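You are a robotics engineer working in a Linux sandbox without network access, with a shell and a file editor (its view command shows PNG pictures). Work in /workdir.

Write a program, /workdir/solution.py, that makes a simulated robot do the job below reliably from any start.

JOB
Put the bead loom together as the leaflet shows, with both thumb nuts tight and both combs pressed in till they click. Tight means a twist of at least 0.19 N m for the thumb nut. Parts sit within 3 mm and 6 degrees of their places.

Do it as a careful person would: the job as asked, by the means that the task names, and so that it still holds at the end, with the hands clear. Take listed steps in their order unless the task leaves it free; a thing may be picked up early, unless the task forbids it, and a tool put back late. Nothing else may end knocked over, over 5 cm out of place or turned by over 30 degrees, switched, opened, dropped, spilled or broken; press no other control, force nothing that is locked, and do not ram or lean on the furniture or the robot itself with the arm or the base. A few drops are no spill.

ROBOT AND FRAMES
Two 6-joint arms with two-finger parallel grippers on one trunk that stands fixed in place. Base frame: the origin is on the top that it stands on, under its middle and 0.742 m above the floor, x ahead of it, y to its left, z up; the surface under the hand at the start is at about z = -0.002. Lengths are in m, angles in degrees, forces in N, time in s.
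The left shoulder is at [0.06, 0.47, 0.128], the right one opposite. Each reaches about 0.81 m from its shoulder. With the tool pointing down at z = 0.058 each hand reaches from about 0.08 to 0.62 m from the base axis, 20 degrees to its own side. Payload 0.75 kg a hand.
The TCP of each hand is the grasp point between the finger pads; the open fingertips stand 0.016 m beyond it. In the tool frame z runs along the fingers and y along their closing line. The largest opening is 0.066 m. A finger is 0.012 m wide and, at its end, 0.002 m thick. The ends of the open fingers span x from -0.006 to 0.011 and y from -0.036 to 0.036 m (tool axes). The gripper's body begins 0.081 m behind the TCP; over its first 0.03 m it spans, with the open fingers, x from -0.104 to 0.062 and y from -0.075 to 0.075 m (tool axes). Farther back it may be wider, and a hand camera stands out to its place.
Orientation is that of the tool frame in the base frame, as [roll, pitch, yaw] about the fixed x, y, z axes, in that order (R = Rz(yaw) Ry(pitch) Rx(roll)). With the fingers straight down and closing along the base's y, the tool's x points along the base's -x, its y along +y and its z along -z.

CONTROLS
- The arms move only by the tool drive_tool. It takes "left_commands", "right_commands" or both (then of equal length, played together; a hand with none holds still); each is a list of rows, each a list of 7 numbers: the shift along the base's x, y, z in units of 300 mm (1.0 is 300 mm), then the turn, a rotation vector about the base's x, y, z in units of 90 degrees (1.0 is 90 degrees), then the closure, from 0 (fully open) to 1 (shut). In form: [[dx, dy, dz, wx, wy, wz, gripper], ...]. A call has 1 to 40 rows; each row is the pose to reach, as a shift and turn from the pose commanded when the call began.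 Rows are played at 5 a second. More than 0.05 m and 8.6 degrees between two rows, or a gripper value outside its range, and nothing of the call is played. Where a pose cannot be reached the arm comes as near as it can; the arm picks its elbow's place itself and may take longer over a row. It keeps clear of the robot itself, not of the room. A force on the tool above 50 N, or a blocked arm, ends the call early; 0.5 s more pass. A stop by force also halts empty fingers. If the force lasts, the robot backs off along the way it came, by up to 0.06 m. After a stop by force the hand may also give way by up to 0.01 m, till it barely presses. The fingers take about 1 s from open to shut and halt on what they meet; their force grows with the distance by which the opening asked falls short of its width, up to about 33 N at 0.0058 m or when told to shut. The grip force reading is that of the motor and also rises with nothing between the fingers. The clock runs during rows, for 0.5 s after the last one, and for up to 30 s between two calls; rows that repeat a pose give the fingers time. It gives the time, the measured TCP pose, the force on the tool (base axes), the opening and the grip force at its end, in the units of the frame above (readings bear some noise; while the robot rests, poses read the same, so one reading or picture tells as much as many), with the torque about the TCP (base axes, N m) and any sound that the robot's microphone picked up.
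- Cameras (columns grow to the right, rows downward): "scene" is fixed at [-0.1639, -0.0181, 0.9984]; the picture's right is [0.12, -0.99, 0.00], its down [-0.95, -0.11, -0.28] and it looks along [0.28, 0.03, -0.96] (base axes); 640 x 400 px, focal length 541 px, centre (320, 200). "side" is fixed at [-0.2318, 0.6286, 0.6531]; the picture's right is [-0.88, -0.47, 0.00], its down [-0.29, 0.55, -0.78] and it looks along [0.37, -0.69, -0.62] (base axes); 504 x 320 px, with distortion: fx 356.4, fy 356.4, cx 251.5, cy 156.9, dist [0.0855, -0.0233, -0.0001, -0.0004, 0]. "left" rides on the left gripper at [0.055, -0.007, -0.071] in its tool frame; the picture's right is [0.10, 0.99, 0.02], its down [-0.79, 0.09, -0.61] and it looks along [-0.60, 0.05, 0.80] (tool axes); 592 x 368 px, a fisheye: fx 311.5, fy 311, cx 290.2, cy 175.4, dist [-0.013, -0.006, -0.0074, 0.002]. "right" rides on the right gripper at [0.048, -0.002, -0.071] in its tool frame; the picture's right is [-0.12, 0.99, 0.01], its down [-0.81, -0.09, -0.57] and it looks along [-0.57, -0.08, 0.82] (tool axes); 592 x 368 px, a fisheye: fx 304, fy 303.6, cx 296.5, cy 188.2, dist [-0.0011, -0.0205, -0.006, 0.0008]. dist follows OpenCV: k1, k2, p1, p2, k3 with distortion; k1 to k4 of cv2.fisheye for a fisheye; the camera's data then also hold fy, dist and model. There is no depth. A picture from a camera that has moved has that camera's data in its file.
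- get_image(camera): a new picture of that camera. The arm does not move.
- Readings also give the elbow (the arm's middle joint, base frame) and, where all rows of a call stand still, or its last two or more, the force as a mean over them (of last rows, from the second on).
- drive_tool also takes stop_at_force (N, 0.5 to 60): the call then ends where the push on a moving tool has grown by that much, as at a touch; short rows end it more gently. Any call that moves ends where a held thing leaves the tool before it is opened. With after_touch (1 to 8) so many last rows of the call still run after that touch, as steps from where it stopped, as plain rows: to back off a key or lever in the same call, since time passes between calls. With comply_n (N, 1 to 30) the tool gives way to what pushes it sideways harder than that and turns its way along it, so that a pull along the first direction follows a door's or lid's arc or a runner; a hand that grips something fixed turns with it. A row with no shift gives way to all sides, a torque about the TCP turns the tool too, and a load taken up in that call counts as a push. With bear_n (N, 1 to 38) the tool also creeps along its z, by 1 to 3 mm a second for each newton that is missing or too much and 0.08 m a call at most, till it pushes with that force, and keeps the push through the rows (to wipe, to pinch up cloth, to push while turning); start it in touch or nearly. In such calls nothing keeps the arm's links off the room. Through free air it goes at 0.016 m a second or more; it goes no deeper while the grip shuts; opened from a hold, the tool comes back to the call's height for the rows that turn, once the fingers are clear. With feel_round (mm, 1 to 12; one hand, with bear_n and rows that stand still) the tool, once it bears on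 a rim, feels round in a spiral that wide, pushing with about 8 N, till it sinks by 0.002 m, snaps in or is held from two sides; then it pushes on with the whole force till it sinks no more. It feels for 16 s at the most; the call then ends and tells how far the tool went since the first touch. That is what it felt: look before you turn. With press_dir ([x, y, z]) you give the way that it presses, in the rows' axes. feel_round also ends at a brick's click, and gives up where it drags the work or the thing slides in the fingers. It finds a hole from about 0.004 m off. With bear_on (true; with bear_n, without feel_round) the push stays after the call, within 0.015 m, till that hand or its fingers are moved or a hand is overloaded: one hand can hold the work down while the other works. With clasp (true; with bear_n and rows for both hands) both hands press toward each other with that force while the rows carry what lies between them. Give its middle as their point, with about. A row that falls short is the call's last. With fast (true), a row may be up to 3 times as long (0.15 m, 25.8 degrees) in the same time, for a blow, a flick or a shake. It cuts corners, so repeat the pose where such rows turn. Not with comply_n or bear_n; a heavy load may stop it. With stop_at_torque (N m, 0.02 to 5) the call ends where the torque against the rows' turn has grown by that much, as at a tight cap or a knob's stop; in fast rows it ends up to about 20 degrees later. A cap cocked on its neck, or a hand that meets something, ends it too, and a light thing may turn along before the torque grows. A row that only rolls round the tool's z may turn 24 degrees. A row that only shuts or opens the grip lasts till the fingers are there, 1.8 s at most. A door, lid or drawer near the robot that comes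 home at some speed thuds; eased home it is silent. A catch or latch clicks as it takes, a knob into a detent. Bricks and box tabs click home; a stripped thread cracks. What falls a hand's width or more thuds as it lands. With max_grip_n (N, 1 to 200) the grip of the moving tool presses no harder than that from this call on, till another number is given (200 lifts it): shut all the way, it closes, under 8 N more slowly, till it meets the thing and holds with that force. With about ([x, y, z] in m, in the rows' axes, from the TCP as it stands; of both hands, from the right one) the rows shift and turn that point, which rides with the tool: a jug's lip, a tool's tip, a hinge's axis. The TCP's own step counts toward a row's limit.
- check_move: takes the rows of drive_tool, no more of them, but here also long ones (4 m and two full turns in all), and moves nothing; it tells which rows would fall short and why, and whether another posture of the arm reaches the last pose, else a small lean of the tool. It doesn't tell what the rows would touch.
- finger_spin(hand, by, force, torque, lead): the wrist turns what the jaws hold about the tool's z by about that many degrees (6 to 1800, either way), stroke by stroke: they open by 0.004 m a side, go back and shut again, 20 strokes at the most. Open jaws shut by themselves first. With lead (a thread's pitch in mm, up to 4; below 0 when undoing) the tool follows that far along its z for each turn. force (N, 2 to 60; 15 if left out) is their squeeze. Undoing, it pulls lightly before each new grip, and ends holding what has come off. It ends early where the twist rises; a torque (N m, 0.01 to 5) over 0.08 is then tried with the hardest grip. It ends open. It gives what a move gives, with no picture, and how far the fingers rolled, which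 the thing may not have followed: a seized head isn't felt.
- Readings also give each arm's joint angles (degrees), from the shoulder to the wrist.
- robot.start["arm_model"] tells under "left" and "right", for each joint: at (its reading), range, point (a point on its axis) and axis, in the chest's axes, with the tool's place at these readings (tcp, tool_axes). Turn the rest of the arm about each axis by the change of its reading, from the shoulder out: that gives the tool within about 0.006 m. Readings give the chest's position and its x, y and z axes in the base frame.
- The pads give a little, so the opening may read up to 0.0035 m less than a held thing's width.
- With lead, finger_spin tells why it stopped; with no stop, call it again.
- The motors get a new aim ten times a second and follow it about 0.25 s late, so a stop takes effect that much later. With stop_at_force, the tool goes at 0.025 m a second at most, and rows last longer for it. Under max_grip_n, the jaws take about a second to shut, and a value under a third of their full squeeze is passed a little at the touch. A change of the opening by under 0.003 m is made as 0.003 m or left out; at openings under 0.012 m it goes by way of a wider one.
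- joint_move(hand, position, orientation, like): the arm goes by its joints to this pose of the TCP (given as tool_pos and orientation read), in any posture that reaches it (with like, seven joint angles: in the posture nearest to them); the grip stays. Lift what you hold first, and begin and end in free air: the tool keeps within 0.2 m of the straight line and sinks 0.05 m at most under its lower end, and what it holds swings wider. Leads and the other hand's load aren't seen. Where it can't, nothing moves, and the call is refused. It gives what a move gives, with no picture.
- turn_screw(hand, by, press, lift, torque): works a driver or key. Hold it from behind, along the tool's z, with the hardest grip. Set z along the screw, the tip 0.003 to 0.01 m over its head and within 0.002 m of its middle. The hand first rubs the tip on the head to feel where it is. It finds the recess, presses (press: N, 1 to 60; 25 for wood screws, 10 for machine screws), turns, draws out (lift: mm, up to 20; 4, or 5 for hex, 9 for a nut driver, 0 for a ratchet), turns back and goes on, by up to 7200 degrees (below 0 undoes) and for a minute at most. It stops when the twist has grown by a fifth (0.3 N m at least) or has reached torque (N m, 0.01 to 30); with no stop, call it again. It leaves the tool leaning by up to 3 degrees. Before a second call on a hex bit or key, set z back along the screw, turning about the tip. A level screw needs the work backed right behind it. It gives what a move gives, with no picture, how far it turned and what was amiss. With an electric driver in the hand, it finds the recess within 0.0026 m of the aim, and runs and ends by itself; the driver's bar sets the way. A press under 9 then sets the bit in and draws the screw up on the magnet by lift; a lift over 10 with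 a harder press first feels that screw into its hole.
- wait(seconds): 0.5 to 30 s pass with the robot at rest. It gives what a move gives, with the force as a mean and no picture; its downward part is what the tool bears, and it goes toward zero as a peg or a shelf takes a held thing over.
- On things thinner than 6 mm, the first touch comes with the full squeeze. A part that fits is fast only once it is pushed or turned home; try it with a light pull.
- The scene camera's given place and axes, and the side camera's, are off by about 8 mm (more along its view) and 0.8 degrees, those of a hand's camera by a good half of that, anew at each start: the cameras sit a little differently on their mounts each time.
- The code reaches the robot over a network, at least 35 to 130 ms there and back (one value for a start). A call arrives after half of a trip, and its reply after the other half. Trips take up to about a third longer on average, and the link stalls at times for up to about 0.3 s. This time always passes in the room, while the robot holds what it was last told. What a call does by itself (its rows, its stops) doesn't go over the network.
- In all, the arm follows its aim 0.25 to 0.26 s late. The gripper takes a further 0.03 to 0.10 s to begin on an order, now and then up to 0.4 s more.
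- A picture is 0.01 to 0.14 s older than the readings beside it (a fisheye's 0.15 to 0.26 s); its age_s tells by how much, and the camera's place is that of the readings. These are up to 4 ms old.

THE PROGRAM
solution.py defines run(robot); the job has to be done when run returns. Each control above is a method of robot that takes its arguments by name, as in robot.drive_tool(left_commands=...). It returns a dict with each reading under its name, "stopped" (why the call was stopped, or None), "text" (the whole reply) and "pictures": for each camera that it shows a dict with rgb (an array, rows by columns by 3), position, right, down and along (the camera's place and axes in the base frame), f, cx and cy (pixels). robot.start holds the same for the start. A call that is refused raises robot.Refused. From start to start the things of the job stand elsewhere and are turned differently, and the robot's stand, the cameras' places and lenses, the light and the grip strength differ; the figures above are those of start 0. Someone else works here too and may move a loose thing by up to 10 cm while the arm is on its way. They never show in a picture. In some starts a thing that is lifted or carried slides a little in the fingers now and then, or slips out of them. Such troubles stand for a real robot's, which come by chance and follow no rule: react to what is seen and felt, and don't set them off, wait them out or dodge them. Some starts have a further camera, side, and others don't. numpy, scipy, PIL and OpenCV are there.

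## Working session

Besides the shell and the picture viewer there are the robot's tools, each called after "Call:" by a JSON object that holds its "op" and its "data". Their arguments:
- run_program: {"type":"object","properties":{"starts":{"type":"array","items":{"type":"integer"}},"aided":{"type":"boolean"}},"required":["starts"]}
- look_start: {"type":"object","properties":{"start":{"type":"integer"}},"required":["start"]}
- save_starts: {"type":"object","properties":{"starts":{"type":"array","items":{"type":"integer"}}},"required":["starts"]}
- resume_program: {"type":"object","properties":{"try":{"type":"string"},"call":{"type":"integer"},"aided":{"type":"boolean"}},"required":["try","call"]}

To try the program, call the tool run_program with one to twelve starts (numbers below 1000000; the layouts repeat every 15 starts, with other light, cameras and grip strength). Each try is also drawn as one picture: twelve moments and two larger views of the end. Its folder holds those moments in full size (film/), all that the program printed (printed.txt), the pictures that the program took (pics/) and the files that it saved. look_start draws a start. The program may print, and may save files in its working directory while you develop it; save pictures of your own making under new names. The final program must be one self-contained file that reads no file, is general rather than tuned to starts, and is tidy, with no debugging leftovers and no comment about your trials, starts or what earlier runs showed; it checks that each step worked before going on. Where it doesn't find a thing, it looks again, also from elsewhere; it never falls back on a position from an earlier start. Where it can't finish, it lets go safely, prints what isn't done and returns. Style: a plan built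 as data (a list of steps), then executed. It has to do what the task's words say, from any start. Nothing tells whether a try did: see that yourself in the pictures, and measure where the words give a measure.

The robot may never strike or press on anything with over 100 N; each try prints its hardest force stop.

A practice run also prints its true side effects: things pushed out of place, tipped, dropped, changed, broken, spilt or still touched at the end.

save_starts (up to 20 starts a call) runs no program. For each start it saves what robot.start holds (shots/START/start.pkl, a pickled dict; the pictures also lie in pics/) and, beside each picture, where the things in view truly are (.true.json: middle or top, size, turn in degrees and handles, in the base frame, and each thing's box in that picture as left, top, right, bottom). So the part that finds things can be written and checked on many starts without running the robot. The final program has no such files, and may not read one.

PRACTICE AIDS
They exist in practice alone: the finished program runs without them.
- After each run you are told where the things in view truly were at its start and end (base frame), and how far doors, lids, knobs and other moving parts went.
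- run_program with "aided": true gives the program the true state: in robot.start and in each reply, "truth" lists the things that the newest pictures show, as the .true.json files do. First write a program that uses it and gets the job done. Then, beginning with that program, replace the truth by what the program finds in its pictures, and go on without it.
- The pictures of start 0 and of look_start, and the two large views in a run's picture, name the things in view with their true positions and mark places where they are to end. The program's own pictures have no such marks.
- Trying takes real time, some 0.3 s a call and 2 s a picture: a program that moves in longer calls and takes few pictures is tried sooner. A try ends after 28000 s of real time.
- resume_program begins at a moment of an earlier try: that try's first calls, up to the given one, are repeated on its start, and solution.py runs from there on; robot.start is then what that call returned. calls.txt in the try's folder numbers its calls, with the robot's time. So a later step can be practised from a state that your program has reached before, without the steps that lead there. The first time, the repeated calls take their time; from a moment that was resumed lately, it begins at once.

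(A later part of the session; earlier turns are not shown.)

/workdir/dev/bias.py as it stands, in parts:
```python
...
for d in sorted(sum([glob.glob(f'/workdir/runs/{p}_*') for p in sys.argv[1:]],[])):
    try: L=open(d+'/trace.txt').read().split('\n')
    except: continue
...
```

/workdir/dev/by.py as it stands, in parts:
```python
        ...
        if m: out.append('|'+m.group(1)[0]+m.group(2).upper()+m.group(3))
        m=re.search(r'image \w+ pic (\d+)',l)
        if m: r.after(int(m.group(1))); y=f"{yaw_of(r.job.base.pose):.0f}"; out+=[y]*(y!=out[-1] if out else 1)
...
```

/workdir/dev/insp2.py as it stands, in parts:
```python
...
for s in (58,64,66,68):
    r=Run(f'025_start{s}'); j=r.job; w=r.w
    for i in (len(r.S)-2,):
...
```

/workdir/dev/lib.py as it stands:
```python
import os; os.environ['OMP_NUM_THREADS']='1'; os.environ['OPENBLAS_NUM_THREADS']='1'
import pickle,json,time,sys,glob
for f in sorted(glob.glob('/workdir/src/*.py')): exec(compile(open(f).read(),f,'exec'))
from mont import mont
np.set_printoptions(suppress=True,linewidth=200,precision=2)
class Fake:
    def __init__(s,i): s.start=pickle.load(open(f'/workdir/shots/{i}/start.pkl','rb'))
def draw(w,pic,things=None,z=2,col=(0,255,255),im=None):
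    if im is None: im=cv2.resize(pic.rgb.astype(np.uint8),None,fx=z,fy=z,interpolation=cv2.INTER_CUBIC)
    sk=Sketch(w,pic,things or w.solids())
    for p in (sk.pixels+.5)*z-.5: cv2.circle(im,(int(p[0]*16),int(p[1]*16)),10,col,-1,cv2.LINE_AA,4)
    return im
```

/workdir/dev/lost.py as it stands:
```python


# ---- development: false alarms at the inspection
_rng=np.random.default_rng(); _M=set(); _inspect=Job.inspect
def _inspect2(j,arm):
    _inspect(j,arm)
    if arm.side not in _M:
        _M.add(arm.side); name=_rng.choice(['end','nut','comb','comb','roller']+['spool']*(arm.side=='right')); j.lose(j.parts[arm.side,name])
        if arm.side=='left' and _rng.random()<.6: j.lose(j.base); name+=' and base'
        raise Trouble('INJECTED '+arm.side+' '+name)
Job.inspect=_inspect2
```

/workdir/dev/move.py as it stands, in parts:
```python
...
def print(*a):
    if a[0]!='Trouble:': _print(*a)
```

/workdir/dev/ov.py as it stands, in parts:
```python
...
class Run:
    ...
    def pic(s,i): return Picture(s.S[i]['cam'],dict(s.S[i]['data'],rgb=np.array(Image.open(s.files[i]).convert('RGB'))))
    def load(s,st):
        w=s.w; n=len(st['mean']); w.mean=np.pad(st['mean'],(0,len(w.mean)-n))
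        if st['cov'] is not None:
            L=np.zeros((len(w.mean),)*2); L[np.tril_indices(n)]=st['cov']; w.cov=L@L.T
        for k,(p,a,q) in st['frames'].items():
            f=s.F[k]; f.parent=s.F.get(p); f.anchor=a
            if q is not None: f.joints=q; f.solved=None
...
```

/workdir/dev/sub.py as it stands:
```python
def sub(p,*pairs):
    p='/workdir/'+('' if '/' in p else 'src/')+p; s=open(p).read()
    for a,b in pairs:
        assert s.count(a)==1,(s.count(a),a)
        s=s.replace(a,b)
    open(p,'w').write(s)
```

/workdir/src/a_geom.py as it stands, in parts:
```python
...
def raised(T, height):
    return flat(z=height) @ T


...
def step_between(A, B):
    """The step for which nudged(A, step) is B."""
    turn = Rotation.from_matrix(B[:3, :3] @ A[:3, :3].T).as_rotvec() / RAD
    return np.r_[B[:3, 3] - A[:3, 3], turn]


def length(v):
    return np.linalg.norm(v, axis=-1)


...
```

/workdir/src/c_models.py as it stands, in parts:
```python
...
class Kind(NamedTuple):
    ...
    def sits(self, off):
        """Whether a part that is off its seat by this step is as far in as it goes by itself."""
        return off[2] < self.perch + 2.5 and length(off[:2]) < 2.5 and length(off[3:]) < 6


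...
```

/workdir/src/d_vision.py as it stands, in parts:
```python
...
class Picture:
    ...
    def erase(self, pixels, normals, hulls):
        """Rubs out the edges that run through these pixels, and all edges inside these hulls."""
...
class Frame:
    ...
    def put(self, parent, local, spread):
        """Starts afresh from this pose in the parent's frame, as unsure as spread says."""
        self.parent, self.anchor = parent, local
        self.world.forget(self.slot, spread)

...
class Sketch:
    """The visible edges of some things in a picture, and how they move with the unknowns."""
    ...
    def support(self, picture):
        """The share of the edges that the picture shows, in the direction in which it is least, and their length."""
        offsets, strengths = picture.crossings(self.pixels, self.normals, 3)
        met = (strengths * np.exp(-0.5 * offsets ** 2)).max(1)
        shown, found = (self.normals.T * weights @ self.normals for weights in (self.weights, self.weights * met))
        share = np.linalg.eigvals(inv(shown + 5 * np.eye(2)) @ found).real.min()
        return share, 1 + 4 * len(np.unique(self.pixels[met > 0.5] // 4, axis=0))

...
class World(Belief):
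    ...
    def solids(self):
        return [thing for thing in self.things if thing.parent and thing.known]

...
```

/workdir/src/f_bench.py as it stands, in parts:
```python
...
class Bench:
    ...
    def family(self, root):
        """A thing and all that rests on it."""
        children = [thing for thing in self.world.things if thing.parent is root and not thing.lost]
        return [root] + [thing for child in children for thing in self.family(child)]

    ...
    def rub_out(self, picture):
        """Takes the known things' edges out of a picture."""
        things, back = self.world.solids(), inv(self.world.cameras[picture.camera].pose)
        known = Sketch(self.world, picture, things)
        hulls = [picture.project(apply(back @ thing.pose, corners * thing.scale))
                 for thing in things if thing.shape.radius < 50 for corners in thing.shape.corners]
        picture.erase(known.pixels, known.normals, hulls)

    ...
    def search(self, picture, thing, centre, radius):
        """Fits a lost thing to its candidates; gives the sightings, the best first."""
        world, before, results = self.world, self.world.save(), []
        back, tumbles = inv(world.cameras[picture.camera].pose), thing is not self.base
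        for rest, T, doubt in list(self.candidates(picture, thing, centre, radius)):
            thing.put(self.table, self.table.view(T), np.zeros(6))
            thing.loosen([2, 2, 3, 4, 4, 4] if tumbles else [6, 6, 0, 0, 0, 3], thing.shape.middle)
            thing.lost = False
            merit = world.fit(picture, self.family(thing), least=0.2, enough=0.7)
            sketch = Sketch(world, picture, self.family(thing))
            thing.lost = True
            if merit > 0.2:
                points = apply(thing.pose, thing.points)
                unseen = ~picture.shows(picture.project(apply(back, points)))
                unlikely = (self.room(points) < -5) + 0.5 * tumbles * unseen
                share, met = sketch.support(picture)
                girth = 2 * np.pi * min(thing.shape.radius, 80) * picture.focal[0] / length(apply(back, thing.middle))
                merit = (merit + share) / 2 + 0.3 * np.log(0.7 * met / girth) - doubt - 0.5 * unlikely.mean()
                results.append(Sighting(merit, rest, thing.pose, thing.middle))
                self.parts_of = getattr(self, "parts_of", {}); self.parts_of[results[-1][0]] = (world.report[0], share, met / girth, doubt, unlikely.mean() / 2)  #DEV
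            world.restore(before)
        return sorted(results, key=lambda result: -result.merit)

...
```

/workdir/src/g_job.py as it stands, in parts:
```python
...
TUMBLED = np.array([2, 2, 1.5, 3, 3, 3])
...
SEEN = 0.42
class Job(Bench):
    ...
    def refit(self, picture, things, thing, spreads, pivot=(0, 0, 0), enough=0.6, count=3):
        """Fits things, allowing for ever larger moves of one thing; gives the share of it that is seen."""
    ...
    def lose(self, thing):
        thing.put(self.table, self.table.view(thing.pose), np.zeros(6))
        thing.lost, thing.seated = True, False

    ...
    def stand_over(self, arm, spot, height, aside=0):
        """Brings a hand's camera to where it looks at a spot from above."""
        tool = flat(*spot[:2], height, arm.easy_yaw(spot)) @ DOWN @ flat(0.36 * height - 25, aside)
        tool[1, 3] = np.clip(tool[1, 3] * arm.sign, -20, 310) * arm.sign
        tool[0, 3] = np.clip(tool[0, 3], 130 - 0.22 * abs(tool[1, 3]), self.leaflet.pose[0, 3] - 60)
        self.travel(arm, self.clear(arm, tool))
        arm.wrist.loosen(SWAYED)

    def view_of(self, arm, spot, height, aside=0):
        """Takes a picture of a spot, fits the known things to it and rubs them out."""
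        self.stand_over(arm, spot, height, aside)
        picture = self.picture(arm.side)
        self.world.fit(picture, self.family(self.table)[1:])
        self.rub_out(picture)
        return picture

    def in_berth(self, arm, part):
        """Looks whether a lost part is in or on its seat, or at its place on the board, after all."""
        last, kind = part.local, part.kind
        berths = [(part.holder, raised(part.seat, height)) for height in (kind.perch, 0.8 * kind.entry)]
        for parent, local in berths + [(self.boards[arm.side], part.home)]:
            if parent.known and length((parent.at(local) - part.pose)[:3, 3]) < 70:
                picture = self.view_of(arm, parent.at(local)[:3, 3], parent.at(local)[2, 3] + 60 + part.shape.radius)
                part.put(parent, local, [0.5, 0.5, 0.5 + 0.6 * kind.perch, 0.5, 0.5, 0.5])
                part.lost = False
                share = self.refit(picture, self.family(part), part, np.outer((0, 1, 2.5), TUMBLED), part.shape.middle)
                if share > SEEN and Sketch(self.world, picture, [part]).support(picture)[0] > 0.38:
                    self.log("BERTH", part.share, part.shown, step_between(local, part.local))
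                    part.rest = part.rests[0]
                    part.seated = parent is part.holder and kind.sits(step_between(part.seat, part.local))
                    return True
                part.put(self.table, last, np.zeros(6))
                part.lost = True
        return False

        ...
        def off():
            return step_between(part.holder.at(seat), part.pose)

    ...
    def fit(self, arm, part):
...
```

```bash
cd /workdir/dev && cat > berth.py <<'EOF'
from ov import *
import re
def steps(r):
    out=[]; cur=None
    for l in open(r.dir+'/trace.txt'):
        if '# STEP' in l: cur=tuple(l.split()[2:5]); out.append([cur,[]])
        m=re.search(r'image \w+ pic (\d+)',l)
        if m and out: out[-1][1].append(int(m.group(1)))
    return out
def test(r,i,name,tag):
    j=r.job; w=r.w; line=f'{r.dir[-2:]} {i:3d} {tag} {name:6s}'
    for mode in 'ABC':
        p=r.pic(i); side=p.camera; part=j.parts[side,name]; kind=part.kind
        r.load(r.S[i]['fits'][0][1])
        for x in w.things: x.lost=False
        j.lose(part); w.fit(p,j.family(j.table)[1:])
        if mode=='A': j.rub_out(p)
        local=raised(part.seat,kind.perch)
        part.put(part.holder,local,[.5,.5,.5+.6*kind.perch,.5,.5,.5]); part.lost=False
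        if mode=='C':
            k=Sketch(w,p,[t for t in w.solids() if t not in j.family(part)]); p.erase(k.pixels,k.normals,[])
        sh=j.refit(p,j.family(part),part,np.outer((0,1,2.5),TUMBLED),part.shape.middle)
        su=Sketch(w,p,[part]).support(p)[0]; off=step_between(part.seat,part.local)
        line+=f" | {sh:.2f} {su:.2f} {'Y' if sh>SEEN and su>.38 else '-'}{'S' if kind.sits(off) else '-'} {length(off[:2]):.1f} {length(off[3:]):.1f}"
    print(line,flush=True)
for s in sys.argv[1:]:
    r=Run(f'025_start{s}'); st=steps(r); n=len(r.S)
    for i in (n-4,n-2):
        for name in ('nut','comb','roller'): test(r,i,name,'POS')
    for key,pics in st:
        if key[0]=='fit' and key[2]=='end':
            for name in ('nut','comb','roller'): test(r,pics[-1],name,'neg')
        if key[0]=='click': test(r,pics[-1],'roller','neg')
EOF
(timeout 560 python3 berth.py 58 64 68 > /tmp/b1.txt 2>&1 &  timeout 560 python3 berth.py 62 66 70 > /tmp/b2.txt 2>&1; wait); cat /tmp/b1.txt /tmp/b2.txt | sort -k4,4 -k3,3 -s
```

```text
58  85 POS comb   | 0.45 0.40 YS 2.3 2.2 | 0.76 0.74 YS 0.3 0.7 | 0.71 0.69 YS 0.4 0.7
58  87 POS comb   | 0.44 0.37 -- 2.2 6.6 | 0.66 0.65 YS 0.5 1.6 | 0.65 0.64 YS 0.6 1.4
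64  86 POS comb   | 0.47 0.34 -S 0.6 0.3 | 0.71 0.72 YS 0.2 0.7 | 0.71 0.71 YS 0.3 0.6
64  88 POS comb   | 0.49 0.45 Y- 4.6 16.1 | 0.67 0.59 YS 0.5 1.0 | 0.67 0.58 YS 0.6 0.8
68  85 POS comb   | -0.05 0.09 -S 0.0 0.0 | 0.68 0.69 YS 0.8 0.3 | 0.62 0.65 YS 0.7 0.4
68  87 POS comb   | 0.50 0.47 Y- 9.3 16.7 | 0.76 0.76 YS 0.6 0.9 | 0.52 0.58 Y- 6.7 4.8
62  99 POS comb   | 0.38 0.14 -S 0.0 0.0 | 0.63 0.64 YS 0.9 0.6 | 0.57 0.62 YS 0.8 1.9
62 101 POS comb   | 0.00 0.05 -S 0.0 0.0 | 0.67 0.63 YS 0.6 0.6 | 0.64 0.58 YS 0.6 0.6
66  87 POS comb   | 0.36 0.04 -S 0.0 0.0 | 0.68 0.70 YS 0.4 0.7 | 0.64 0.66 YS 0.3 0.8
66  89 POS comb   | 0.46 0.47 YS 0.7 0.4 | 0.59 0.59 YS 1.7 4.4 | 0.58 0.58 YS 0.9 2.1
70  81 POS comb   | 0.53 0.52 Y- 7.2 14.6 | 0.60 0.70 Y- 2.4 7.6 | 0.61 0.68 Y- 6.8 14.6
70  83 POS comb   | -0.05 0.05 -S 0.0 0.0 | 0.60 0.63 YS 0.7 0.4 | 0.54 0.56 YS 0.6 0.4
58  10 neg comb   | 0.41 0.11 -S 0.0 0.0 | 0.47 0.25 -S 0.9 4.5 | 0.41 0.15 -S 0.0 0.0
58  17 neg comb   | 0.41 0.02 -S 0.0 0.0 | 0.39 0.16 -S 0.0 0.0 | 0.43 0.16 -- 5.2 5.3
64   8 neg comb   | 0.42 0.15 -S 0.0 0.0 | -0.05 0.11 -S 0.0 0.0 | 0.40 0.13 -S 0.0 0.0
64  17 neg comb   | 0.46 0.18 -- 8.2 9.1 | 0.49 0.20 -S 1.0 1.8 | 0.49 0.20 -S 0.7 3.4
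68   8 neg comb   | 0.40 0.02 -S 0.0 0.0 | 0.41 0.16 -S 0.0 0.0 | 0.41 0.02 -S 0.0 0.0
68  15 neg comb   | 0.45 0.24 -- 6.0 3.4 | 0.40 0.20 -S 0.0 0.0 | 0.44 0.24 -- 8.5 7.7
62   8 neg comb   | -0.05 0.08 -S 0.0 0.0 | -0.05 0.19 -S 0.0 0.0 | -0.05 0.18 -S 0.0 0.0
62  15 neg comb   | 0.40 0.12 -S 0.0 0.0 | 0.49 0.36 -- 11.7 16.0 | 0.45 0.20 -- 2.1 6.7
66   8 neg comb   | 0.37 0.18 -S 0.0 0.0 | 0.41 0.19 -S 0.0 0.0 | 0.37 0.19 -S 0.0 0.0
66  15 neg comb   | 0.41 0.19 -S 0.0 0.0 | 0.47 0.29 -- 0.3 7.0 | 0.45 0.26 -- 3.6 3.5
70   8 neg comb   | 0.39 0.02 -S 0.0 0.0 | -0.05 0.15 -S 0.0 0.0 | 0.40 0.02 -S 0.0 0.0
70  15 neg comb   | 0.40 0.02 -S 0.0 0.0 | -0.05 0.17 -S 0.0 0.0 | 0.41 0.02 -S 0.0 0.0
58  85 POS nut    | 0.66 0.53 YS 0.3 0.3 | 0.81 0.64 YS 0.4 0.5 | 0.73 0.58 YS 0.3 0.3
58  87 POS nut    | 0.70 0.54 YS 0.2 0.3 | 0.84 0.68 YS 0.2 0.3 | 0.80 0.64 YS 0.2 0.1
64  86 POS nut    | 0.65 0.54 YS 0.3 0.2 | 0.74 0.64 YS 0.2 0.2 | 0.70 0.59 YS 0.3 0.1
64  88 POS nut    | 0.68 0.56 YS 0.2 0.5 | 0.77 0.61 YS 0.2 0.3 | 0.76 0.59 YS 0.2 0.3
68  85 POS nut    | 0.66 0.56 YS 0.3 0.2 | 0.82 0.65 YS 0.3 0.2 | 0.74 0.61 YS 0.3 0.2
68  87 POS nut    | 0.65 0.58 YS 0.3 0.3 | 0.80 0.67 YS 0.6 0.2 | 0.80 0.65 YS 0.5 0.3
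62  99 POS nut    | 0.69 0.58 YS 0.2 0.2 | 0.78 0.64 YS 0.2 0.1 | 0.75 0.61 YS 0.4 0.2
62 101 POS nut    | 0.70 0.51 YS 0.3 0.0 | 0.87 0.69 YS 0.3 0.2 | 0.79 0.62 YS 0.3 0.2
66  87 POS nut    | 0.66 0.52 YS 0.2 0.0 | 0.79 0.62 YS 0.2 0.3 | 0.70 0.55 YS 0.1 0.2
66  89 POS nut    | 0.65 0.52 YS 0.3 0.2 | 0.79 0.66 YS 0.2 0.4 | 0.73 0.62 YS 0.4 0.4
70  81 POS nut    | 0.73 0.60 YS 0.8 0.4 | 0.83 0.65 YS 1.0 0.4 | 0.81 0.63 YS 0.9 0.5
70  83 POS nut    | 0.72 0.55 YS 0.2 0.3 | 0.88 0.67 YS 0.2 0.2 | 0.75 0.59 YS 0.2 0.3
58  10 neg nut    | 0.00 0.11 -S 0.0 0.0 | -0.05 0.14 -S 0.0 0.0 | -0.05 0.12 -S 0.0 0.0
58  17 neg nut    | -0.05 0.07 -S 0.0 0.0 | 0.00 0.16 -S 0.0 0.0 | -0.05 0.08 -S 0.0 0.0
64   8 neg nut    | 0.00 0.11 -S 0.0 0.0 | 0.00 0.14 -S 0.0 0.0 | -0.05 0.12 -S 0.0 0.0
64  17 neg nut    | 0.00 0.11 -S 0.0 0.0 | -0.05 0.10 -S 0.0 0.0 | -0.05 0.11 -S 0.0 0.0
68   8 neg nut    | 0.00 0.13 -S 0.0 0.0 | -0.05 0.18 -S 0.0 0.0 | 0.00 0.16 -S 0.0 0.0
68  15 neg nut    | 0.00 0.09 -S 0.0 0.0 | 0.00 0.14 -S 0.0 0.0 | -0.05 0.10 -S 0.0 0.0
62   8 neg nut    | 0.00 0.12 -S 0.0 0.0 | 0.00 0.15 -S 0.0 0.0 | 0.00 0.12 -S 0.0 0.0
62  15 neg nut    | 0.00 0.11 -S 0.0 0.0 | -0.05 0.18 -S 0.0 0.0 | -0.05 0.12 -S 0.0 0.0
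66   8 neg nut    | -0.05 0.13 -S 0.0 0.0 | 0.00 0.12 -S 0.0 0.0 | 0.00 0.13 -S 0.0 0.0
66  15 neg nut    | -0.05 0.08 -S 0.0 0.0 | -0.05 0.09 -S 0.0 0.0 | -0.05 0.08 -S 0.0 0.0
70   8 neg nut    | 0.00 0.10 -S 0.0 0.0 | 0.00 0.10 -S 0.0 0.0 | 0.00 0.10 -S 0.0 0.0
70  15 neg nut    | -0.05 0.06 -S 0.0 0.0 | -0.05 0.16 -S 0.0 0.0 | -0.05 0.08 -S 0.0 0.0
58  85 POS roller | 0.40 0.33 -S 0.0 0.0 | 0.56 0.58 YS 1.2 1.3 | 0.47 0.48 YS 1.1 1.7
58  87 POS roller | 0.53 0.48 YS 0.8 0.6 | 0.62 0.61 YS 0.8 0.3 | 0.56 0.54 YS 0.8 0.6
64  86 POS roller | 0.46 0.53 YS 0.6 2.1 | 0.56 0.55 Y- 5.0 3.5 | 0.45 0.51 YS 0.7 2.0
64  88 POS roller | 0.43 0.36 -- 2.8 4.7 | 0.54 0.54 Y- 0.8 3.3 | 0.43 0.37 -- 2.6 3.8
68  85 POS roller | 0.46 0.35 -S 0.4 0.7 | 0.62 0.64 YS 0.2 0.6 | 0.49 0.40 YS 0.2 0.5
68  87 POS roller | 0.49 0.39 YS 0.6 0.3 | 0.65 0.59 YS 0.8 0.3 | 0.51 0.45 YS 0.8 0.4
62  99 POS roller | 0.43 0.45 YS 1.3 1.8 | 0.60 0.61 YS 0.4 0.6 | 0.45 0.47 YS 0.5 1.5
62 101 POS roller | 0.39 0.24 -S 0.0 0.0 | 0.68 0.68 YS 0.2 0.4 | 0.49 0.41 YS 0.3 0.2
66  87 POS roller | 0.38 0.26 -S 0.0 0.0 | 0.51 0.54 YS 0.5 0.2 | 0.43 0.41 YS 0.5 0.3
66  89 POS roller | 0.47 0.44 YS 0.4 1.8 | 0.62 0.57 YS 0.7 0.2 | 0.54 0.48 YS 0.7 0.7
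70  81 POS roller | -0.05 0.21 -S 0.0 0.0 | 0.54 0.54 Y- 2.6 6.1 | -0.05 0.28 -S 0.0 0.0
70  83 POS roller | 0.46 0.27 -S 0.5 0.5 | 0.63 0.63 YS 0.7 0.4 | 0.49 0.38 Y- 1.1 7.7
58  10 neg roller | -0.05 0.12 -S 0.0 0.0 | 0.49 0.52 Y- 5.9 6.2 | -0.05 0.12 -S 0.0 0.0
58  17 neg roller | -0.05 0.09 -S 0.0 0.0 | 0.42 0.12 -S 0.0 0.0 | -0.05 0.08 -S 0.0 0.0
64   8 neg roller | -0.05 0.11 -S 0.0 0.0 | -0.05 0.13 -S 0.0 0.0 | -0.05 0.10 -S 0.0 0.0
64  17 neg roller | -0.05 0.11 -S 0.0 0.0 | 0.39 0.18 -S 0.0 0.0 | -0.05 0.11 -S 0.0 0.0
68   8 neg roller | -0.05 0.09 -S 0.0 0.0 | 0.42 0.16 -S 0.0 0.0 | -0.05 0.10 -S 0.0 0.0
68  15 neg roller | 0.00 0.17 -S 0.0 0.0 | 0.52 0.51 Y- 17.8 6.3 | -0.05 0.18 -S 0.0 0.0
68  63 neg roller | -0.05 0.14 -S 0.0 0.0 | -0.05 0.19 -S 0.0 0.0 | -0.05 0.16 -S 0.0 0.0
62   8 neg roller | -0.05 0.09 -S 0.0 0.0 | 0.55 0.50 Y- 18.5 10.8 | -0.05 0.16 -S 0.0 0.0
62  15 neg roller | -0.05 0.12 -S 0.0 0.0 | 0.53 0.47 Y- 16.0 5.9 | -0.05 0.12 -S 0.0 0.0
62  52 neg roller | -0.05 0.12 -S 0.0 0.0 | -0.05 0.19 -S 0.0 0.0 | 0.43 0.28 -S 2.1 5.5
62  61 neg roller | -0.05 0.14 -S 0.0 0.0 | -0.05 0.26 -S 0.0 0.0 | -0.05 0.21 -S 0.0 0.0
66   8 neg roller | -0.05 0.08 -S 0.0 0.0 | 0.47 0.51 Y- 17.3 0.6 | -0.05 0.08 -S 0.0 0.0
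66  15 neg roller | 0.00 0.15 -S 0.0 0.0 | 0.40 0.18 -S 0.0 0.0 | -0.05 0.15 -S 0.0 0.0
66  56 neg roller | -0.05 0.10 -S 0.0 0.0 | -0.05 0.09 -S 0.0 0.0 | 0.42 0.08 -S 0.0 0.0
70   8 neg roller | -0.05 0.04 -S 0.0 0.0 | 0.57 0.49 Y- 17.8 3.8 | -0.05 0.08 -S 0.0 0.0
70  15 neg roller | -0.05 0.08 -S 0.0 0.0 | 0.42 0.18 -S 0.0 0.0 | 0.45 0.32 -- 3.1 1.8
```

```bash
cd /workdir/dev && sed -e "s/for mode in 'ABC'/for mode in 'DE'/" -e "s/np.outer((0,1,2.5),TUMBLED)/np.outer((0,) if mode=='D' else (0,.35),TUMBLED)/" berth.py > berth2.py
(timeout 560 python3 berth2.py 58 64 68 59 67 > /tmp/b1.txt 2>&1 &  timeout 560 python3 berth2.py 62 66 70 69 60 > /tmp/b2.txt 2>&1; wait); cat /tmp/b1.txt /tmp/b2.txt | grep -e POS -e neg | python3 -c "
import sys,collections,numpy as np
D=collections.defaultdict(list)
for l in sys.stdin:
    a=l.split('|'); k=tuple(a[0].split()[2:])
    for m,x in zip('DE',a[1:]):
        x=x.split(); D[k+(m,)].append((float(x[0]),float(x[1]),x[2]=='YS',float(x[3]),float(x[4])))
for k in sorted(D,key=lambda k:(k[1],k[2],k[0])):
    v=np.array(D[k]); print(k,len(v),'share',v[:,0].min(),v[:,0].max(),'support',np.sort(v[:,1])[[0,1,-2,-1]],'YS',v[:,2].sum(),'off',v[:,3].max(),v[:,4].max())
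"; tail -n 2 /tmp/b1.txt /tmp/b2.txt
```

```text
('POS', 'comb', 'D') 20 share 0.46 0.76 support [0.35 0.52 0.74 0.76] YS 19.0 off 0.9 1.7
('neg', 'comb', 'D') 22 share 0.0 0.42 support [0.11 0.13 0.21 0.22] YS 0.0 off 0.1 0.8
('POS', 'comb', 'E') 20 share 0.53 0.76 support [0.52 0.58 0.74 0.76] YS 20.0 off 1.0 3.2
('neg', 'comb', 'E') 22 share -0.05 0.43 support [0.11 0.13 0.2  0.22] YS 0.0 off 0.1 0.9
('POS', 'nut', 'D') 20 share 0.74 0.88 support [0.61 0.61 0.68 0.69] YS 20.0 off 1.0 0.5
('neg', 'nut', 'D') 22 share 0.0 0.0 support [0.08 0.09 0.18 0.22] YS 0.0 off 0.0 0.0
('POS', 'nut', 'E') 20 share 0.74 0.88 support [0.61 0.61 0.68 0.69] YS 20.0 off 1.0 0.5
('neg', 'nut', 'E') 22 share 0.0 0.0 support [0.09 0.09 0.18 0.22] YS 0.0 off 0.0 0.0
('POS', 'roller', 'D') 20 share 0.0 0.68 support [0.28 0.41 0.64 0.68] YS 18.0 off 0.9 0.6
('neg', 'roller', 'D') 29 share 0.0 0.0 support [0.09 0.11 0.24 0.26] YS 0.0 off 0.0 0.0
('POS', 'roller', 'E') 20 share 0.41 0.68 support [0.41 0.5  0.64 0.68] YS 19.0 off 0.9 1.9
('neg', 'roller', 'E') 29 share -0.05 0.0 support [0.09 0.11 0.24 0.26] YS 0.0 off 0.0 0.0
==> /tmp/b1.txt <==
67  19 neg comb   | 0.00 0.13 -S 0.0 0.0 | 0.00 0.13 -S 0.0 0.0
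67  19 neg roller | 0.00 0.21 -S 0.0 0.0 | 0.00 0.21 -S 0.0 0.0

==> /tmp/b2.txt <==
60  23 neg roller | 0.00 0.12 -S 0.0 0.0 | 0.00 0.12 -S 0.0 0.0
60  69 neg roller | 0.00 0.21 -S 0.0 0.0 | 0.00 0.21 -S 0.0 0.0
```

```bash
cd /workdir/dev && PYTHONPATH=. python3 - <<'EOF'
from sub import sub
sub('g_job.py',
('''        """Takes a picture of a spot, fits the known things to it and rubs them out."""
        self.stand_over(arm, spot, height, aside)
        picture = self.picture(arm.side)
        self.world.fit(picture, self.family(self.table)[1:])
        self.rub_out(picture)
        return picture
''','''        """Takes a picture of a spot and fits the known things to it."""
        self.stand_over(arm, spot, height, aside)
        picture = self.picture(arm.side)
        self.world.fit(picture, self.family(self.table)[1:])
        return picture
'''),
('''        berths = [(part.holder, raised(part.seat, height)) for height in (kind.perch, 0.8 * kind.entry)]
        for parent, local in berths + [(self.boards[arm.side], part.home)]:
''','''        berths = ((part.holder, raised(part.seat, kind.perch), True),
                  (part.holder, raised(part.seat, 0.8 * kind.entry), False), (self.boards[arm.side], part.home, False))
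        for parent, local, snug in berths:
'''),
('''                part.put(parent, local, [0.5, 0.5, 0.5 + 0.6 * kind.perch, 0.5, 0.5, 0.5])
                part.lost = False
                share = self.refit(picture, self.family(part), part, np.outer((0, 1, 2.5), TUMBLED), part.shape.middle)
''','''                if not snug:
                    self.rub_out(picture)
                part.put(parent, local, [0.5, 0.5, 0.5 + 0.6 * kind.perch, 0.5, 0.5, 0.5])
                part.lost, spreads = False, np.outer((0, 0.35) if snug else (0, 1, 2.5), TUMBLED)
                share = self.refit(picture, self.family(part), part, spreads, part.shape.middle)
'''))
sub('f_bench.py',
('''        """Fits a lost thing to its candidates; gives the sightings, the best first."""
''','''        """Fits a lost thing to its candidates; gives the sightings, the best first."""
        self.rub_out(picture)
'''))
EOF
cd /workdir && sed -i "s/\['end','nut','comb','comb','roller'\]/['nut','comb','comb','roller','roller']/" dev/lost.py && cat src/*.py dev/hook.py dev/lost.py > solution.py && python3 -c "import solution" && grep -n "view_of\|rub_out" src/*.py
```

```text
src/f_bench.py:84:    def rub_out(self, picture):
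src/f_bench.py:151:        self.rub_out(picture)
src/g_job.py:66:    def view_of(self, arm, spot, height, aside=0):
src/g_job.py:80:                picture = self.view_of(arm, parent.at(local)[:3, 3], parent.at(local)[2, 3] + 60 + part.shape.radius)
src/g_job.py:82:                    self.rub_out(picture)
src/g_job.py:100:            picture = self.view_of(arm, spot, 170, self.world.random.uniform(-20, 20))
src/g_job.py:110:        first = self.search(self.view_of(arm, spot, height, -25), thing, spot, 25)
src/g_job.py:113:            second = self.search(self.view_of(arm, spot, height, 25), thing, first[0].middle, 25)
```

Call:
{"op": "run_program", "data": {"starts": [58,62,64,68], "aided": true}}

```text
start 58: the program ran to its end; ended at 1179 s after 815 calls; force stops 0; side effects: none; picture: runs/027_start58/film.png
truly, at the start (base frame, m): loom base middle [0.128, 0.012, 0.026], turned -97.0 degrees; loom end middle [0.232, 0.248, 0.044], turned 2.0 degrees; roller middle [0.185, 0.329, 0.022], turned -88.0 degrees; loom end middle [0.192, -0.225, 0.044], turned -6.0 degrees; roller middle [0.14, -0.303, 0.022], turned -96.0 degrees; thread spool middle [0.231, -0.312, 0.033], turned -96.0 degrees; warp comb middle [0.103, 0.243, 0.024], turned 2.0 degrees; thumb nut middle [0.094, 0.325, 0.024], turned 92.0 degrees; warp comb middle [0.063, -0.212, 0.024], turned -6.0 degrees; thumb nut middle [0.049, -0.294, 0.024], turned 84.0 degrees; loom leaflet middle [0.421, -0.009, 0.132], turned -93.0 degrees; brooch back middle [0.407, 0.34, 0.035], turned -93.0 degrees; left loom parts board middle [0.187, 0.284, 0.01], turned -88.0 degrees; steel bench block middle [0.407, 0.34, 0.013], turned -93.0 degrees; right loom parts board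 middle [0.144, -0.258, 0.01], turned -96.0 degrees; wire jig plate middle [0.395, -0.36, 0.007], turned -93.0 degrees
truly, at the end (base frame, m): loom base middle [0.124, 0.015, 0.026], turned -99.0 degrees; loom end middle [0.139, 0.112, 0.053], turned 81.0 degrees; roller middle [0.147, 0.158, 0.059], turned -99.0 degrees; loom end middle [0.108, -0.081, 0.053], turned -99.0 degrees; roller middle [0.102, -0.128, 0.059], turned -99.0 degrees; thread spool middle [0.124, 0.016, 0.042], turned -40.0 degrees; warp comb middle [0.141, 0.118, 0.089], turned 81.0 degrees; thumb nut middle [0.132, 0.068, 0.036], turned -99.0 degrees; warp comb middle [0.107, -0.088, 0.089], turned -99.0 degrees; thumb nut middle [0.115, -0.038, 0.036], turned -72.0 degrees; left loom parts board middle [0.187, 0.284, 0.01], turned -88.0 degrees; right loom parts board middle [0.144, -0.258, 0.01], turned -95.0 degrees; brooch back middle [0.407, 0.34, 0.035], turned -93.0 degrees; steel bench block middle [0.407, 0.34, 0.013], turned -93.0 degrees; wire jig plate middle [0.395, -0.36, 0.007], turned -93.0 degrees; loom leaflet middle [0.421, -0.009, 0.132], turned -93.0 degrees
Trouble: the left end is not where it was
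The right nut took a twist of 0.37 N m.
The left nut took a twist of 0.39 N m.
Heard the right comb snap.
Heard the left comb snap.
Trouble: INJECTED right roller
Trouble: INJECTED left comb
The loom is together.
real 1488

start 62: the program ran to its end; ended at 1254 s after 833 calls; force stops 0; side effects: none; picture: runs/027_start62/film.png
truly, at the start (base frame, m): loom base middle [0.15, -0.029, 0.025], turned -88.0 degrees; loom end middle [0.179, 0.238, 0.042], turned -4.0 degrees; roller middle [0.144, 0.317, 0.022], turned -94.0 degrees; loom end middle [0.212, -0.233, 0.042], turned 3.0 degrees; roller middle [0.175, -0.311, 0.022], turned -87.0 degrees; thread spool middle [0.26, -0.307, 0.032], turned -87.0 degrees; warp comb middle [0.059, 0.247, 0.023], turned -4.0 degrees; thumb nut middle [0.06, 0.323, 0.023], turned 86.0 degrees; warp comb middle [0.092, -0.238, 0.023], turned 3.0 degrees; thumb nut middle [0.09, -0.315, 0.023], turned 93.0 degrees; loom leaflet middle [0.417, 0.005, 0.132], turned -83.0 degrees; right loom parts board middle [0.173, -0.269, 0.01], turned -87.0 degrees; wire jig plate middle [0.437, -0.347, 0.008], turned -87.0 degrees; brooch back middle [0.385, 0.351, 0.037], turned -87.0 degrees; steel bench block middle [0.385, 0.351, 0.014], turned -87.0 degrees; left loom parts board middle [0.141, 0.276, 0.01], turned -94.0 degrees
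truly, at the end (base frame, m): loom base middle [0.149, -0.022, 0.025], turned -90.0 degrees; loom end middle [0.15, 0.069, 0.05], turned 90.0 degrees; roller middle [0.15, 0.113, 0.056], turned -90.0 degrees; loom end middle [0.149, -0.112, 0.05], turned -90.0 degrees; roller middle [0.149, -0.156, 0.056], turned -90.0 degrees; thread spool middle [0.149, -0.022, 0.04], turned -20.0 degrees; warp comb middle [0.15, 0.075, 0.084], turned 90.0 degrees; thumb nut middle [0.149, 0.028, 0.035], turned 6.0 degrees; warp comb middle [0.149, -0.119, 0.084], turned -90.0 degrees; thumb nut middle [0.149, -0.072, 0.035], turned -11.0 degrees; right loom parts board middle [0.173, -0.27, 0.01], turned -87.0 degrees; left loom parts board middle [0.141, 0.276, 0.01], turned -94.0 degrees; brooch back middle [0.385, 0.351, 0.037], turned -87.0 degrees; steel bench block middle [0.385, 0.351, 0.014], turned -87.0 degrees; wire jig plate middle [0.437, -0.347, 0.008], turned -87.0 degrees; loom leaflet middle [0.417, 0.005, 0.132], turned -83.0 degrees
The right nut took a twist of 0.26 N m.
The left nut took a twist of 0.31 N m.
Heard the right comb snap.
Heard the left comb snap.
Trouble: INJECTED right nut
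Trouble: INJECTED left roller and base
The loom is together.
real 1773

start 64: the program ran to its end; ended at 1317 s after 870 calls; force stops 0; side effects: none; picture: runs/027_start64/film.png
truly, at the start (base frame, m): loom base middle [0.201, -0.007, 0.02], turned -89.0 degrees; loom end middle [0.23, 0.218, 0.039], turned -5.0 degrees; roller middle [0.193, 0.303, 0.017], turned -95.0 degrees; loom end middle [0.206, -0.252, 0.039], turned -3.0 degrees; roller middle [0.158, -0.332, 0.017], turned -93.0 degrees; thread spool middle [0.249, -0.337, 0.028], turned -93.0 degrees; warp comb middle [0.102, 0.228, 0.018], turned -5.0 degrees; thumb nut middle [0.103, 0.31, 0.018], turned 85.0 degrees; warp comb middle [0.078, -0.245, 0.018], turned -3.0 degrees; thumb nut middle [0.068, -0.327, 0.018], turned 87.0 degrees; loom leaflet middle [0.427, -0.039, 0.126], turned -95.0 degrees; brooch back middle [0.425, 0.302, 0.03], turned -95.0 degrees; steel bench block middle [0.425, 0.302, 0.008], turned -95.0 degrees; left loom parts board middle [0.19, 0.259, 0.004], turned -95.0 degrees; right loom parts board middle [0.161, -0.287, 0.004], turned -93.0 degrees; wire jig plate middle [0.387, -0.397, 0.001], turned -95.0 degrees
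truly, at the end (base frame, m): loom base middle [0.208, 0.011, 0.02], turned -91.0 degrees; loom end middle [0.21, 0.108, 0.047], turned 89.0 degrees; roller middle [0.212, 0.155, 0.053], turned -91.0 degrees; loom end middle [0.206, -0.086, 0.047], turned -91.0 degrees; roller middle [0.206, -0.132, 0.053], turned -91.0 degrees; thread spool middle [0.209, 0.012, 0.036], turned -21.0 degrees; warp comb middle [0.21, 0.114, 0.083], turned 89.0 degrees; thumb nut middle [0.209, 0.064, 0.031], turned -58.0 degrees; warp comb middle [0.206, -0.092, 0.083], turned -91.0 degrees; thumb nut middle [0.207, -0.042, 0.031], turned -19.0 degrees; left loom parts board middle [0.189, 0.259, 0.004], turned -95.0 degrees; right loom parts board middle [0.161, -0.288, 0.004], turned -93.0 degrees; brooch back middle [0.425, 0.302, 0.03], turned -95.0 degrees; steel bench block middle [0.425, 0.302, 0.008], turned -95.0 degrees; wire jig plate middle [0.387, -0.397, 0.001], turned -95.0 degrees; loom leaflet middle [0.427, -0.039, 0.126], turned -95.0 degrees
The right nut took a twist of 0.31 N m.
The left nut took a twist of 0.36 N m.
Heard the right comb snap.
Heard the left comb snap.
Trouble: INJECTED right roller
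Trouble: INJECTED left comb and base
The loom is together.
real 1685

start 68: the program ran to its end; ended at 1340 s after 889 calls; force stops 0; side effects: none; picture: runs/027_start68/film.png
truly, at the start (base frame, m): loom base middle [0.169, -0.032, 0.014], turned -113.0 degrees; loom end middle [0.186, 0.255, 0.03], turned 1.0 degrees; roller middle [0.146, 0.326, 0.011], turned -89.0 degrees; loom end middle [0.16, -0.243, 0.03], turned -5.0 degrees; roller middle [0.116, -0.312, 0.011], turned -95.0 degrees; thread spool middle [0.196, -0.319, 0.021], turned -95.0 degrees; warp comb middle [0.072, 0.252, 0.012], turned 1.0 degrees; thumb nut middle [0.066, 0.324, 0.012], turned 91.0 degrees; warp comb middle [0.047, -0.234, 0.012], turned -5.0 degrees; thumb nut middle [0.036, -0.306, 0.012], turned 85.0 degrees; loom leaflet middle [0.411, 0.025, 0.123], turned -89.0 degrees; brooch back middle [0.407, 0.316, 0.025], turned -95.0 degrees; wire jig plate middle [0.371, -0.383, -0.001], turned -95.0 degrees; steel bench block middle [0.407, 0.316, 0.004], turned -95.0 degrees; left loom parts board middle [0.147, 0.287, 0.0], turned -89.0 degrees; right loom parts board middle [0.119, -0.273, 0.0], turned -95.0 degrees
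truly, at the end (base frame, m): loom base middle [0.168, -0.045, 0.014], turned -133.0 degrees; loom end middle [0.225, 0.018, 0.038], turned 47.0 degrees; roller middle [0.254, 0.048, 0.043], turned -133.0 degrees; loom end middle [0.11, -0.108, 0.038], turned -133.0 degrees; roller middle [0.082, -0.138, 0.043], turned -133.0 degrees; thread spool middle [0.168, -0.045, 0.028], turned -82.0 degrees; warp comb middle [0.23, 0.022, 0.07], turned 48.0 degrees; thumb nut middle [0.2, -0.011, 0.023], turned -57.0 degrees; warp comb middle [0.106, -0.112, 0.07], turned -133.0 degrees; thumb nut middle [0.136, -0.08, 0.023], turned -105.0 degrees; left loom parts board middle [0.147, 0.292, 0.0], turned -89.0 degrees; right loom parts board middle [0.118, -0.28, 0.0], turned -94.0 degrees; brooch back middle [0.407, 0.316, 0.025], turned -95.0 degrees; steel bench block middle [0.407, 0.316, 0.004], turned -95.0 degrees; wire jig plate middle [0.371, -0.383, -0.001], turned -95.0 degrees; loom leaflet middle [0.411, 0.025, 0.123], turned -89.0 degrees
The right nut took a twist of 0.31 N m.
The left nut took a twist of 0.36 N m.
Heard the right comb snap.
Heard the left comb snap.
Trouble: INJECTED right roller
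Trouble: INJECTED left nut and base
The loom is together.
real 1788
```

```bash
cd /workdir && awk '/STEP tighten right nut/{f=1} /STEP fit left nut/{f=0} f' runs/027_start62/trace.txt | grep -e '# wring' -e '# spin' -e '# sweep' -e 'TRUE' -e '# seated' | sed 's/ *# wring//; s/ *# spin/ s/; s/ *TRUE//' | cut -c1-75 | awk '{printf "%s;", $0} END {print ""}' | cut -c1-5000; grep -n "BERTH" runs/027_*/trace.txt; grep -n -B2 -A6 "twist" src/e_arm.py | head -40
```

```text
    # sweep 36 4.34 [ 0.35 -0.21 14.39]; ('loom base', (0.148, -0.031, 0.025), -88.0, 0); ('loom end', (0.151, -0.121, 0.05), -88.0, 0); ('thumb nut', (0.15, -0.081, 0.04), 51.0, 0); s 0.01; ('loom base', (0.148, -0.031, 0.025), -89.0, 0); ('loom end', (0.15, -0.121, 0.05), -88.0, 0); ('thumb nut', (0.149, -0.081, 0.039), -20.0, 0); s 0.04; ('loom base', (0.148, -0.032, 0.025), -89.0, 0); ('loom end', (0.146, 0.058, 0.05), 92.0, 0); ('loom end', (0.15, -0.122, 0.05), -89.0, 0); ('thumb nut', (0.149, -0.082, 0.039), -21.0, 0); ('loom base', (0.148, -0.03, 0.025), -89.0, 0); ('loom end', (0.15, -0.121, 0.05), -89.0, 0); ('thumb nut', (0.149, -0.08, 0.039), -91.0, 0); s 0.0; ('loom end', (0.15, -0.12, 0.05), -88.0, 0); ('loom end', (0.146, 0.06, 0.05), 91.0, 0); ('loom end', (0.149, -0.12, 0.05), -89.0, 0); ('thumb nut', (0.149, -0.08, 0.039), -157.0, 0); s 0.05; ('loom end', (0.15, -0.12, 0.05), -89.0, 0); ('thumb nut', (0.149, -0.08, 0.039), 133.0, 0); s 0.02;    # seated 0.93 162.29 [0.15 0.33 3.96];    # sweep 36 3.92 [0.68 2.09 1.32]; ('loom base', (0.147, -0.031, 0.025), -89.0, 0); ('loom end', (0.149, -0.121, 0.05), -89.0, 0); ('thumb nut', (0.148, -0.081, 0.039), 132.0, 0); ('thumb nut', (0.149, -0.08, 0.039), 67.0, 0); s 0.07; ('loom base', (0.148, -0.029, 0.025), -89.0, 0); ('loom end', (0.146, 0.061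, 0.05), 91.0, 0); ('loom end', (0.15, -0.119, 0.05), -89.0, 0); ('thumb nut', (0.149, -0.079, 0.038), -4.0, 0); s 0.02; ('thumb nut', (0.149, -0.079, 0.038), -69.0, 0); s -0.05; ('loom base', (0.148, -0.028, 0.025), -89.0, 0); ('loom end', (0.147, 0.062, 0.05), 91.0, 0); ('loom end', (0.15, -0.118, 0.05), -89.0, 0); ('thumb nut', (0.149, -0.078, 0.038), -139.0, 0); s 0.03; ('loom end', (0.146, 0.062, 0.05), 91.0, 0); ('loom end', (0.149, -0.119, 0.05), -89.0, 0); ('thumb nut', (0.148, -0.079, 0.038), -139.0, 0); ('thumb nut', (0.149, -0.078, 0.038), 156.0, 0); s 0.0;    # seated 0.87 159.85 [0.21 0.29 3.09];    # sweep 36 3.06 [0.79 0.62 2.02]; ('loom base', (0.147, -0.029, 0.025), -89.0, 0); ('thumb nut', (0.148, -0.079, 0.038), 156.0, 0); ('loom end', (0.149, -0.118, 0.05), -89.0, 0); ('thumb nut', (0.149, -0.078, 0.038), 87.0, 0); s 0.02; ('loom base', (0.149, -0.028, 0.025), -89.0, 0); ('thumb nut', (0.149, -0.078, 0.038), 22.0, 0); s 0.05; ('thumb nut', (0.149, -0.078, 0.038), 21.0, 0); ('loom base', (0.149, -0.027, 0.025), -89.0, 0); ('loom end', (0.147, 0.063, 0.05), 91.0, 0); ('loom end', (0.151, -0.118, 0.05), -89.0, 0); ('thumb nut', (0.15, -0.077, 0.037), -49.0, 0); s 0.04; ('thumb nut', (0.149, -0.078, 0.037), -49.0, 0); ('thumb nut', (0.149, -0.077, 0.037), -113.0, 0); s 0.07; ('loom end', (0.148, 0.064, 0.05), 91.0, 0); ('loom end', (0.151, -0.117, 0.05), -89.0, 0); ('thumb nut', (0.15, -0.076, 0.037), 176.0, 0); s 0.01;    # seated 0.89 158.63 [0.32 0.25 2.6 ];    # sweep 36 2.57 [ 0.05 -0.93  1.83]; ('thumb nut', (0.15, -0.077, 0.037), 176.0, 0); ('loom base', (0.149, -0.026, 0.025), -89.0, 0); ('thumb nut', (0.15, -0.076, 0.037), 111.0, 0); s 0.06; ('loom end', (0.147, 0.064, 0.05), 91.0, 0); ('loom end', (0.15, -0.117, 0.05), -89.0, 0); ('thumb nut', (0.149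, -0.077, 0.037), 111.0, 0); ('loom end', (0.148, 0.065, 0.05), 91.0, 0); ('loom end', (0.151, -0.116, 0.05), -89.0, 0); ('thumb nut', (0.15, -0.075, 0.037), 40.0, 0); s 0.01; ('loom base', (0.148, -0.026, 0.025), -89.0, 0); ('loom end', (0.15, -0.116, 0.05), -89.0, 0); ('thumb nut', (0.149, -0.076, 0.037), 40.0, 0); ('thumb nut', (0.149, -0.076, 0.036), -25.0, 0); s 0.05; ('thumb nut', (0.15, -0.075, 0.036), -95.0, 0); s 0.0; ('thumb nut', (0.149, -0.076, 0.036), -95.0, 0); ('thumb nut', (0.149, -0.076, 0.036), -161.0, 0); s 0.01;    # seated 0.77 158.9 [0.32 0.19 1.43];    # sweep 28 1.42 [0.56 0.43 2.06]; ('loom base', (0.148, -0.027, 0.025), -89.0, 0); ('loom end', (0.148, 0.063, 0.05), 91.0, 0); ('loom end', (0.15, -0.117, 0.05), -90.0, 0); ('thumb nut', (0.149, -0.077, 0.036), -161.0, 0); ('loom base', (0.149, -0.025, 0.025), -89.0, 0); ('loom end', (0.148, 0.066, 0.05), 91.0, 0); ('loom end', (0.151, -0.115, 0.05), -89.0, 0); ('thumb nut', (0.15, -0.075, 0.036), 143.0, 0); s 0.02; ('loom base', (0.15, -0.024, 0.025), -89.0, 0); ('loom end', (0.149, 0.066, 0.05), 91.0, 0); ('loom end', (0.152, -0.114, 0.05), -89.0, 0); ('thumb nut', (0.151, -0.074, 0.036), 94.0, 0); s -0.02; ('loom base', (0.149, -0.024, 0.025), -89.0, 0); ('thumb nut', (0.15, -0.074, 0.036), 94.0, 0); ('thumb nut', (0.15, -0.074, 0.036), 84.0, 0); 0.0; ('thumb nut', (0.15, -0.074, 0.036), 75.0, 0); -0.03; ('thumb nut', (0.15, -0.074, 0.036), 65.0, 0); -0.05; ('thumb nut', (0.15, -0.074, 0.036), 55.0, 0); -0.05; ('thumb nut', (0.15, -0.074, 0.036), 45.0, 0); -0.01; ('thumb nut', (0.15, -0.074, 0.036), 38.0, 0); 0.0; ('thumb nut', (0.15, -0.074, 0.036), 29.0, 0); -0.08; ('thumb nut', (0.15, -0.074, 0.036), 19.0, 0); -0.02; ('thumb nut', (0.15, -0.074, 0.036), 9.0, 0); -0.08; ('thumb nut', (0.15, -0.074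, 0.035), 0.0, 0); -0.06; ('thumb nut', (0.15, -0.074, 0.035),
runs/027_start58/trace.txt:2237:    # BERTH 0.65 144.55 [ 0.57  0.43 -0.91  0.41  0.39  0.02]
runs/027_start58/trace.txt:2247:    # BERTH 0.65 76.36 [1.01 0.77 0.44 0.14 0.   0.55]
runs/027_start62/trace.txt:2255:    # BERTH 0.78 88.49 [-0.07  0.04 -7.29 -0.02 -0.04 -0.  ]
runs/027_start62/trace.txt:2266:    # BERTH 0.53 69.2 [ 0.65 -0.42  0.21 -0.36  0.    0.32]
runs/027_start64/trace.txt:2371:    # BERTH 0.69 185.21 [ 0.36  0.48 -1.11  0.5   0.52  0.2 ]
runs/027_start64/trace.txt:2382:    # BERTH 0.55 84.12 [ 0.85 -0.    2.03 -0.45  0.   -0.5 ]
runs/027_start68/trace.txt:2621:    # BERTH 0.74 109.43 [ 0.45 -0.44 -5.93 -0.01  0.1   0.  ]
runs/027_start68/trace.txt:2632:    # BERTH 0.58 66.26 [-0.06  0.3   0.22 -0.23  0.    0.02]
58-        self.lag, self.wound = Lag(self.chain), np.zeros(6)
59-        self.opening = self.width = FULL_OPENING
60:        self.push = self.twist = 0
61-        self.load = None
62-        world.cameras[side] = Frame(world)
63-        mount = inv(self.chain.tool) @ Picture(side, start["pictures"][side]).given
64-        world.cameras[side].put(self.wrist, mount, [3.5, 3, 5, 0.3, 0.3, 0.35])
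65-        self.fingers = [Frame(world, finger_shape(sign), "finger") for sign in (-1, 1)]
66-        world.things += self.fingers
--
74-        self.wrist.read(self.chain.solve(read_pose(reply, self.side), rough))
75-        self.width = reply[self.side + "_grip_width"] * 1000
76:        self.push, self.twist = reply[self.side + "_contact_force"][2], reply[self.side + "_moment"][2]
77-        for sign, finger in zip((-1, 1), self.fingers):
78-            finger.put(self.wrist, flat(y=sign * self.width / 2), [0, 0.05, 0, 0, 0, 0])
79-
80-    def outward(self, point):
81-        """The level direction from the shoulder to a point."""
82-        return unit((point - self.chain.points[0]) * [1, 1, 0])
```

```bash
cd /workdir && awk '/STEP tighten right nut/{f=1} /STEP fit left nut/{f=0} f' runs/027_start62/trace.txt | python3 -c "
import sys,re
nut=base=None; out=[]
for l in sys.stdin:
    m=re.search(r\"TRUE \('(thumb nut|loom base)', \(([^)]*)\), ([-\d.]+)\",l)
    if m:
        if m[1]=='loom base': base=m[3]
        elif float(m[2].split(',')[1])<0: nut=m[3]
    if '# wring' in l: out.append(f'{l.split()[-1]}@{float(nut)-float(base):.0f}/{base[:-2]}')
    if 'max_grip' in l: out.append('|')
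print(' '.join(out[-75:]))
"
```

```text
-0.05@72/-89 | -0.02@63/-89 -0.04@53/-89 -0.07@43/-89 -0.04@33/-89 -0.05@23/-89 -0.01@16/-89 | -0.04@6/-89 -0.03@-4/-89 -0.03@-14/-89 -0.07@-24/-89 0.01@-34/-89 -0.08@-41/-89 | 0.0@-51/-89 -0.06@-61/-89 -0.01@-71/-89 -0.05@-81/-89 0.02@-91/-89 0.0@263/-89 | -0.02@254/-89 -0.08@245/-89 -0.02@235/-89 -0.05@226/-89 -0.06@216/-89 -0.01@209/-89 | 0.01@199/-89 -0.06@189/-89 -0.07@179/-89 -0.02@169/-89 -0.03@160/-89 -0.02@156/-89 | 0.19@148/-89 0.14@147/-89 0.06@147/-89 -0.03@145/-89 0.06@136/-89 0.11@126/-89 0.12@124/-89 | 0.2@124/-89 0.13@124/-89 0.1@124/-89 0.2@124/-89 0.11@124/-89 0.1@121/-89 0.15@118/-89 | 0.08@118/-89 0.17@118/-89 0.08@118/-89 0.04@113/-89 0.12@104/-89 0.16@95/-89 | 0.13@95/-89 0.25@96/-90 0.16@96/-90 0.04@96/-90 0.19@96/-90 0.1@96/-90 0.25@95/-90 | 0.14@94/-90 0.18@94/-90 0.11@94/-90 0.09@94/-90 0.16@88/-90 0.2@80/-90 0.26@78/-90
```

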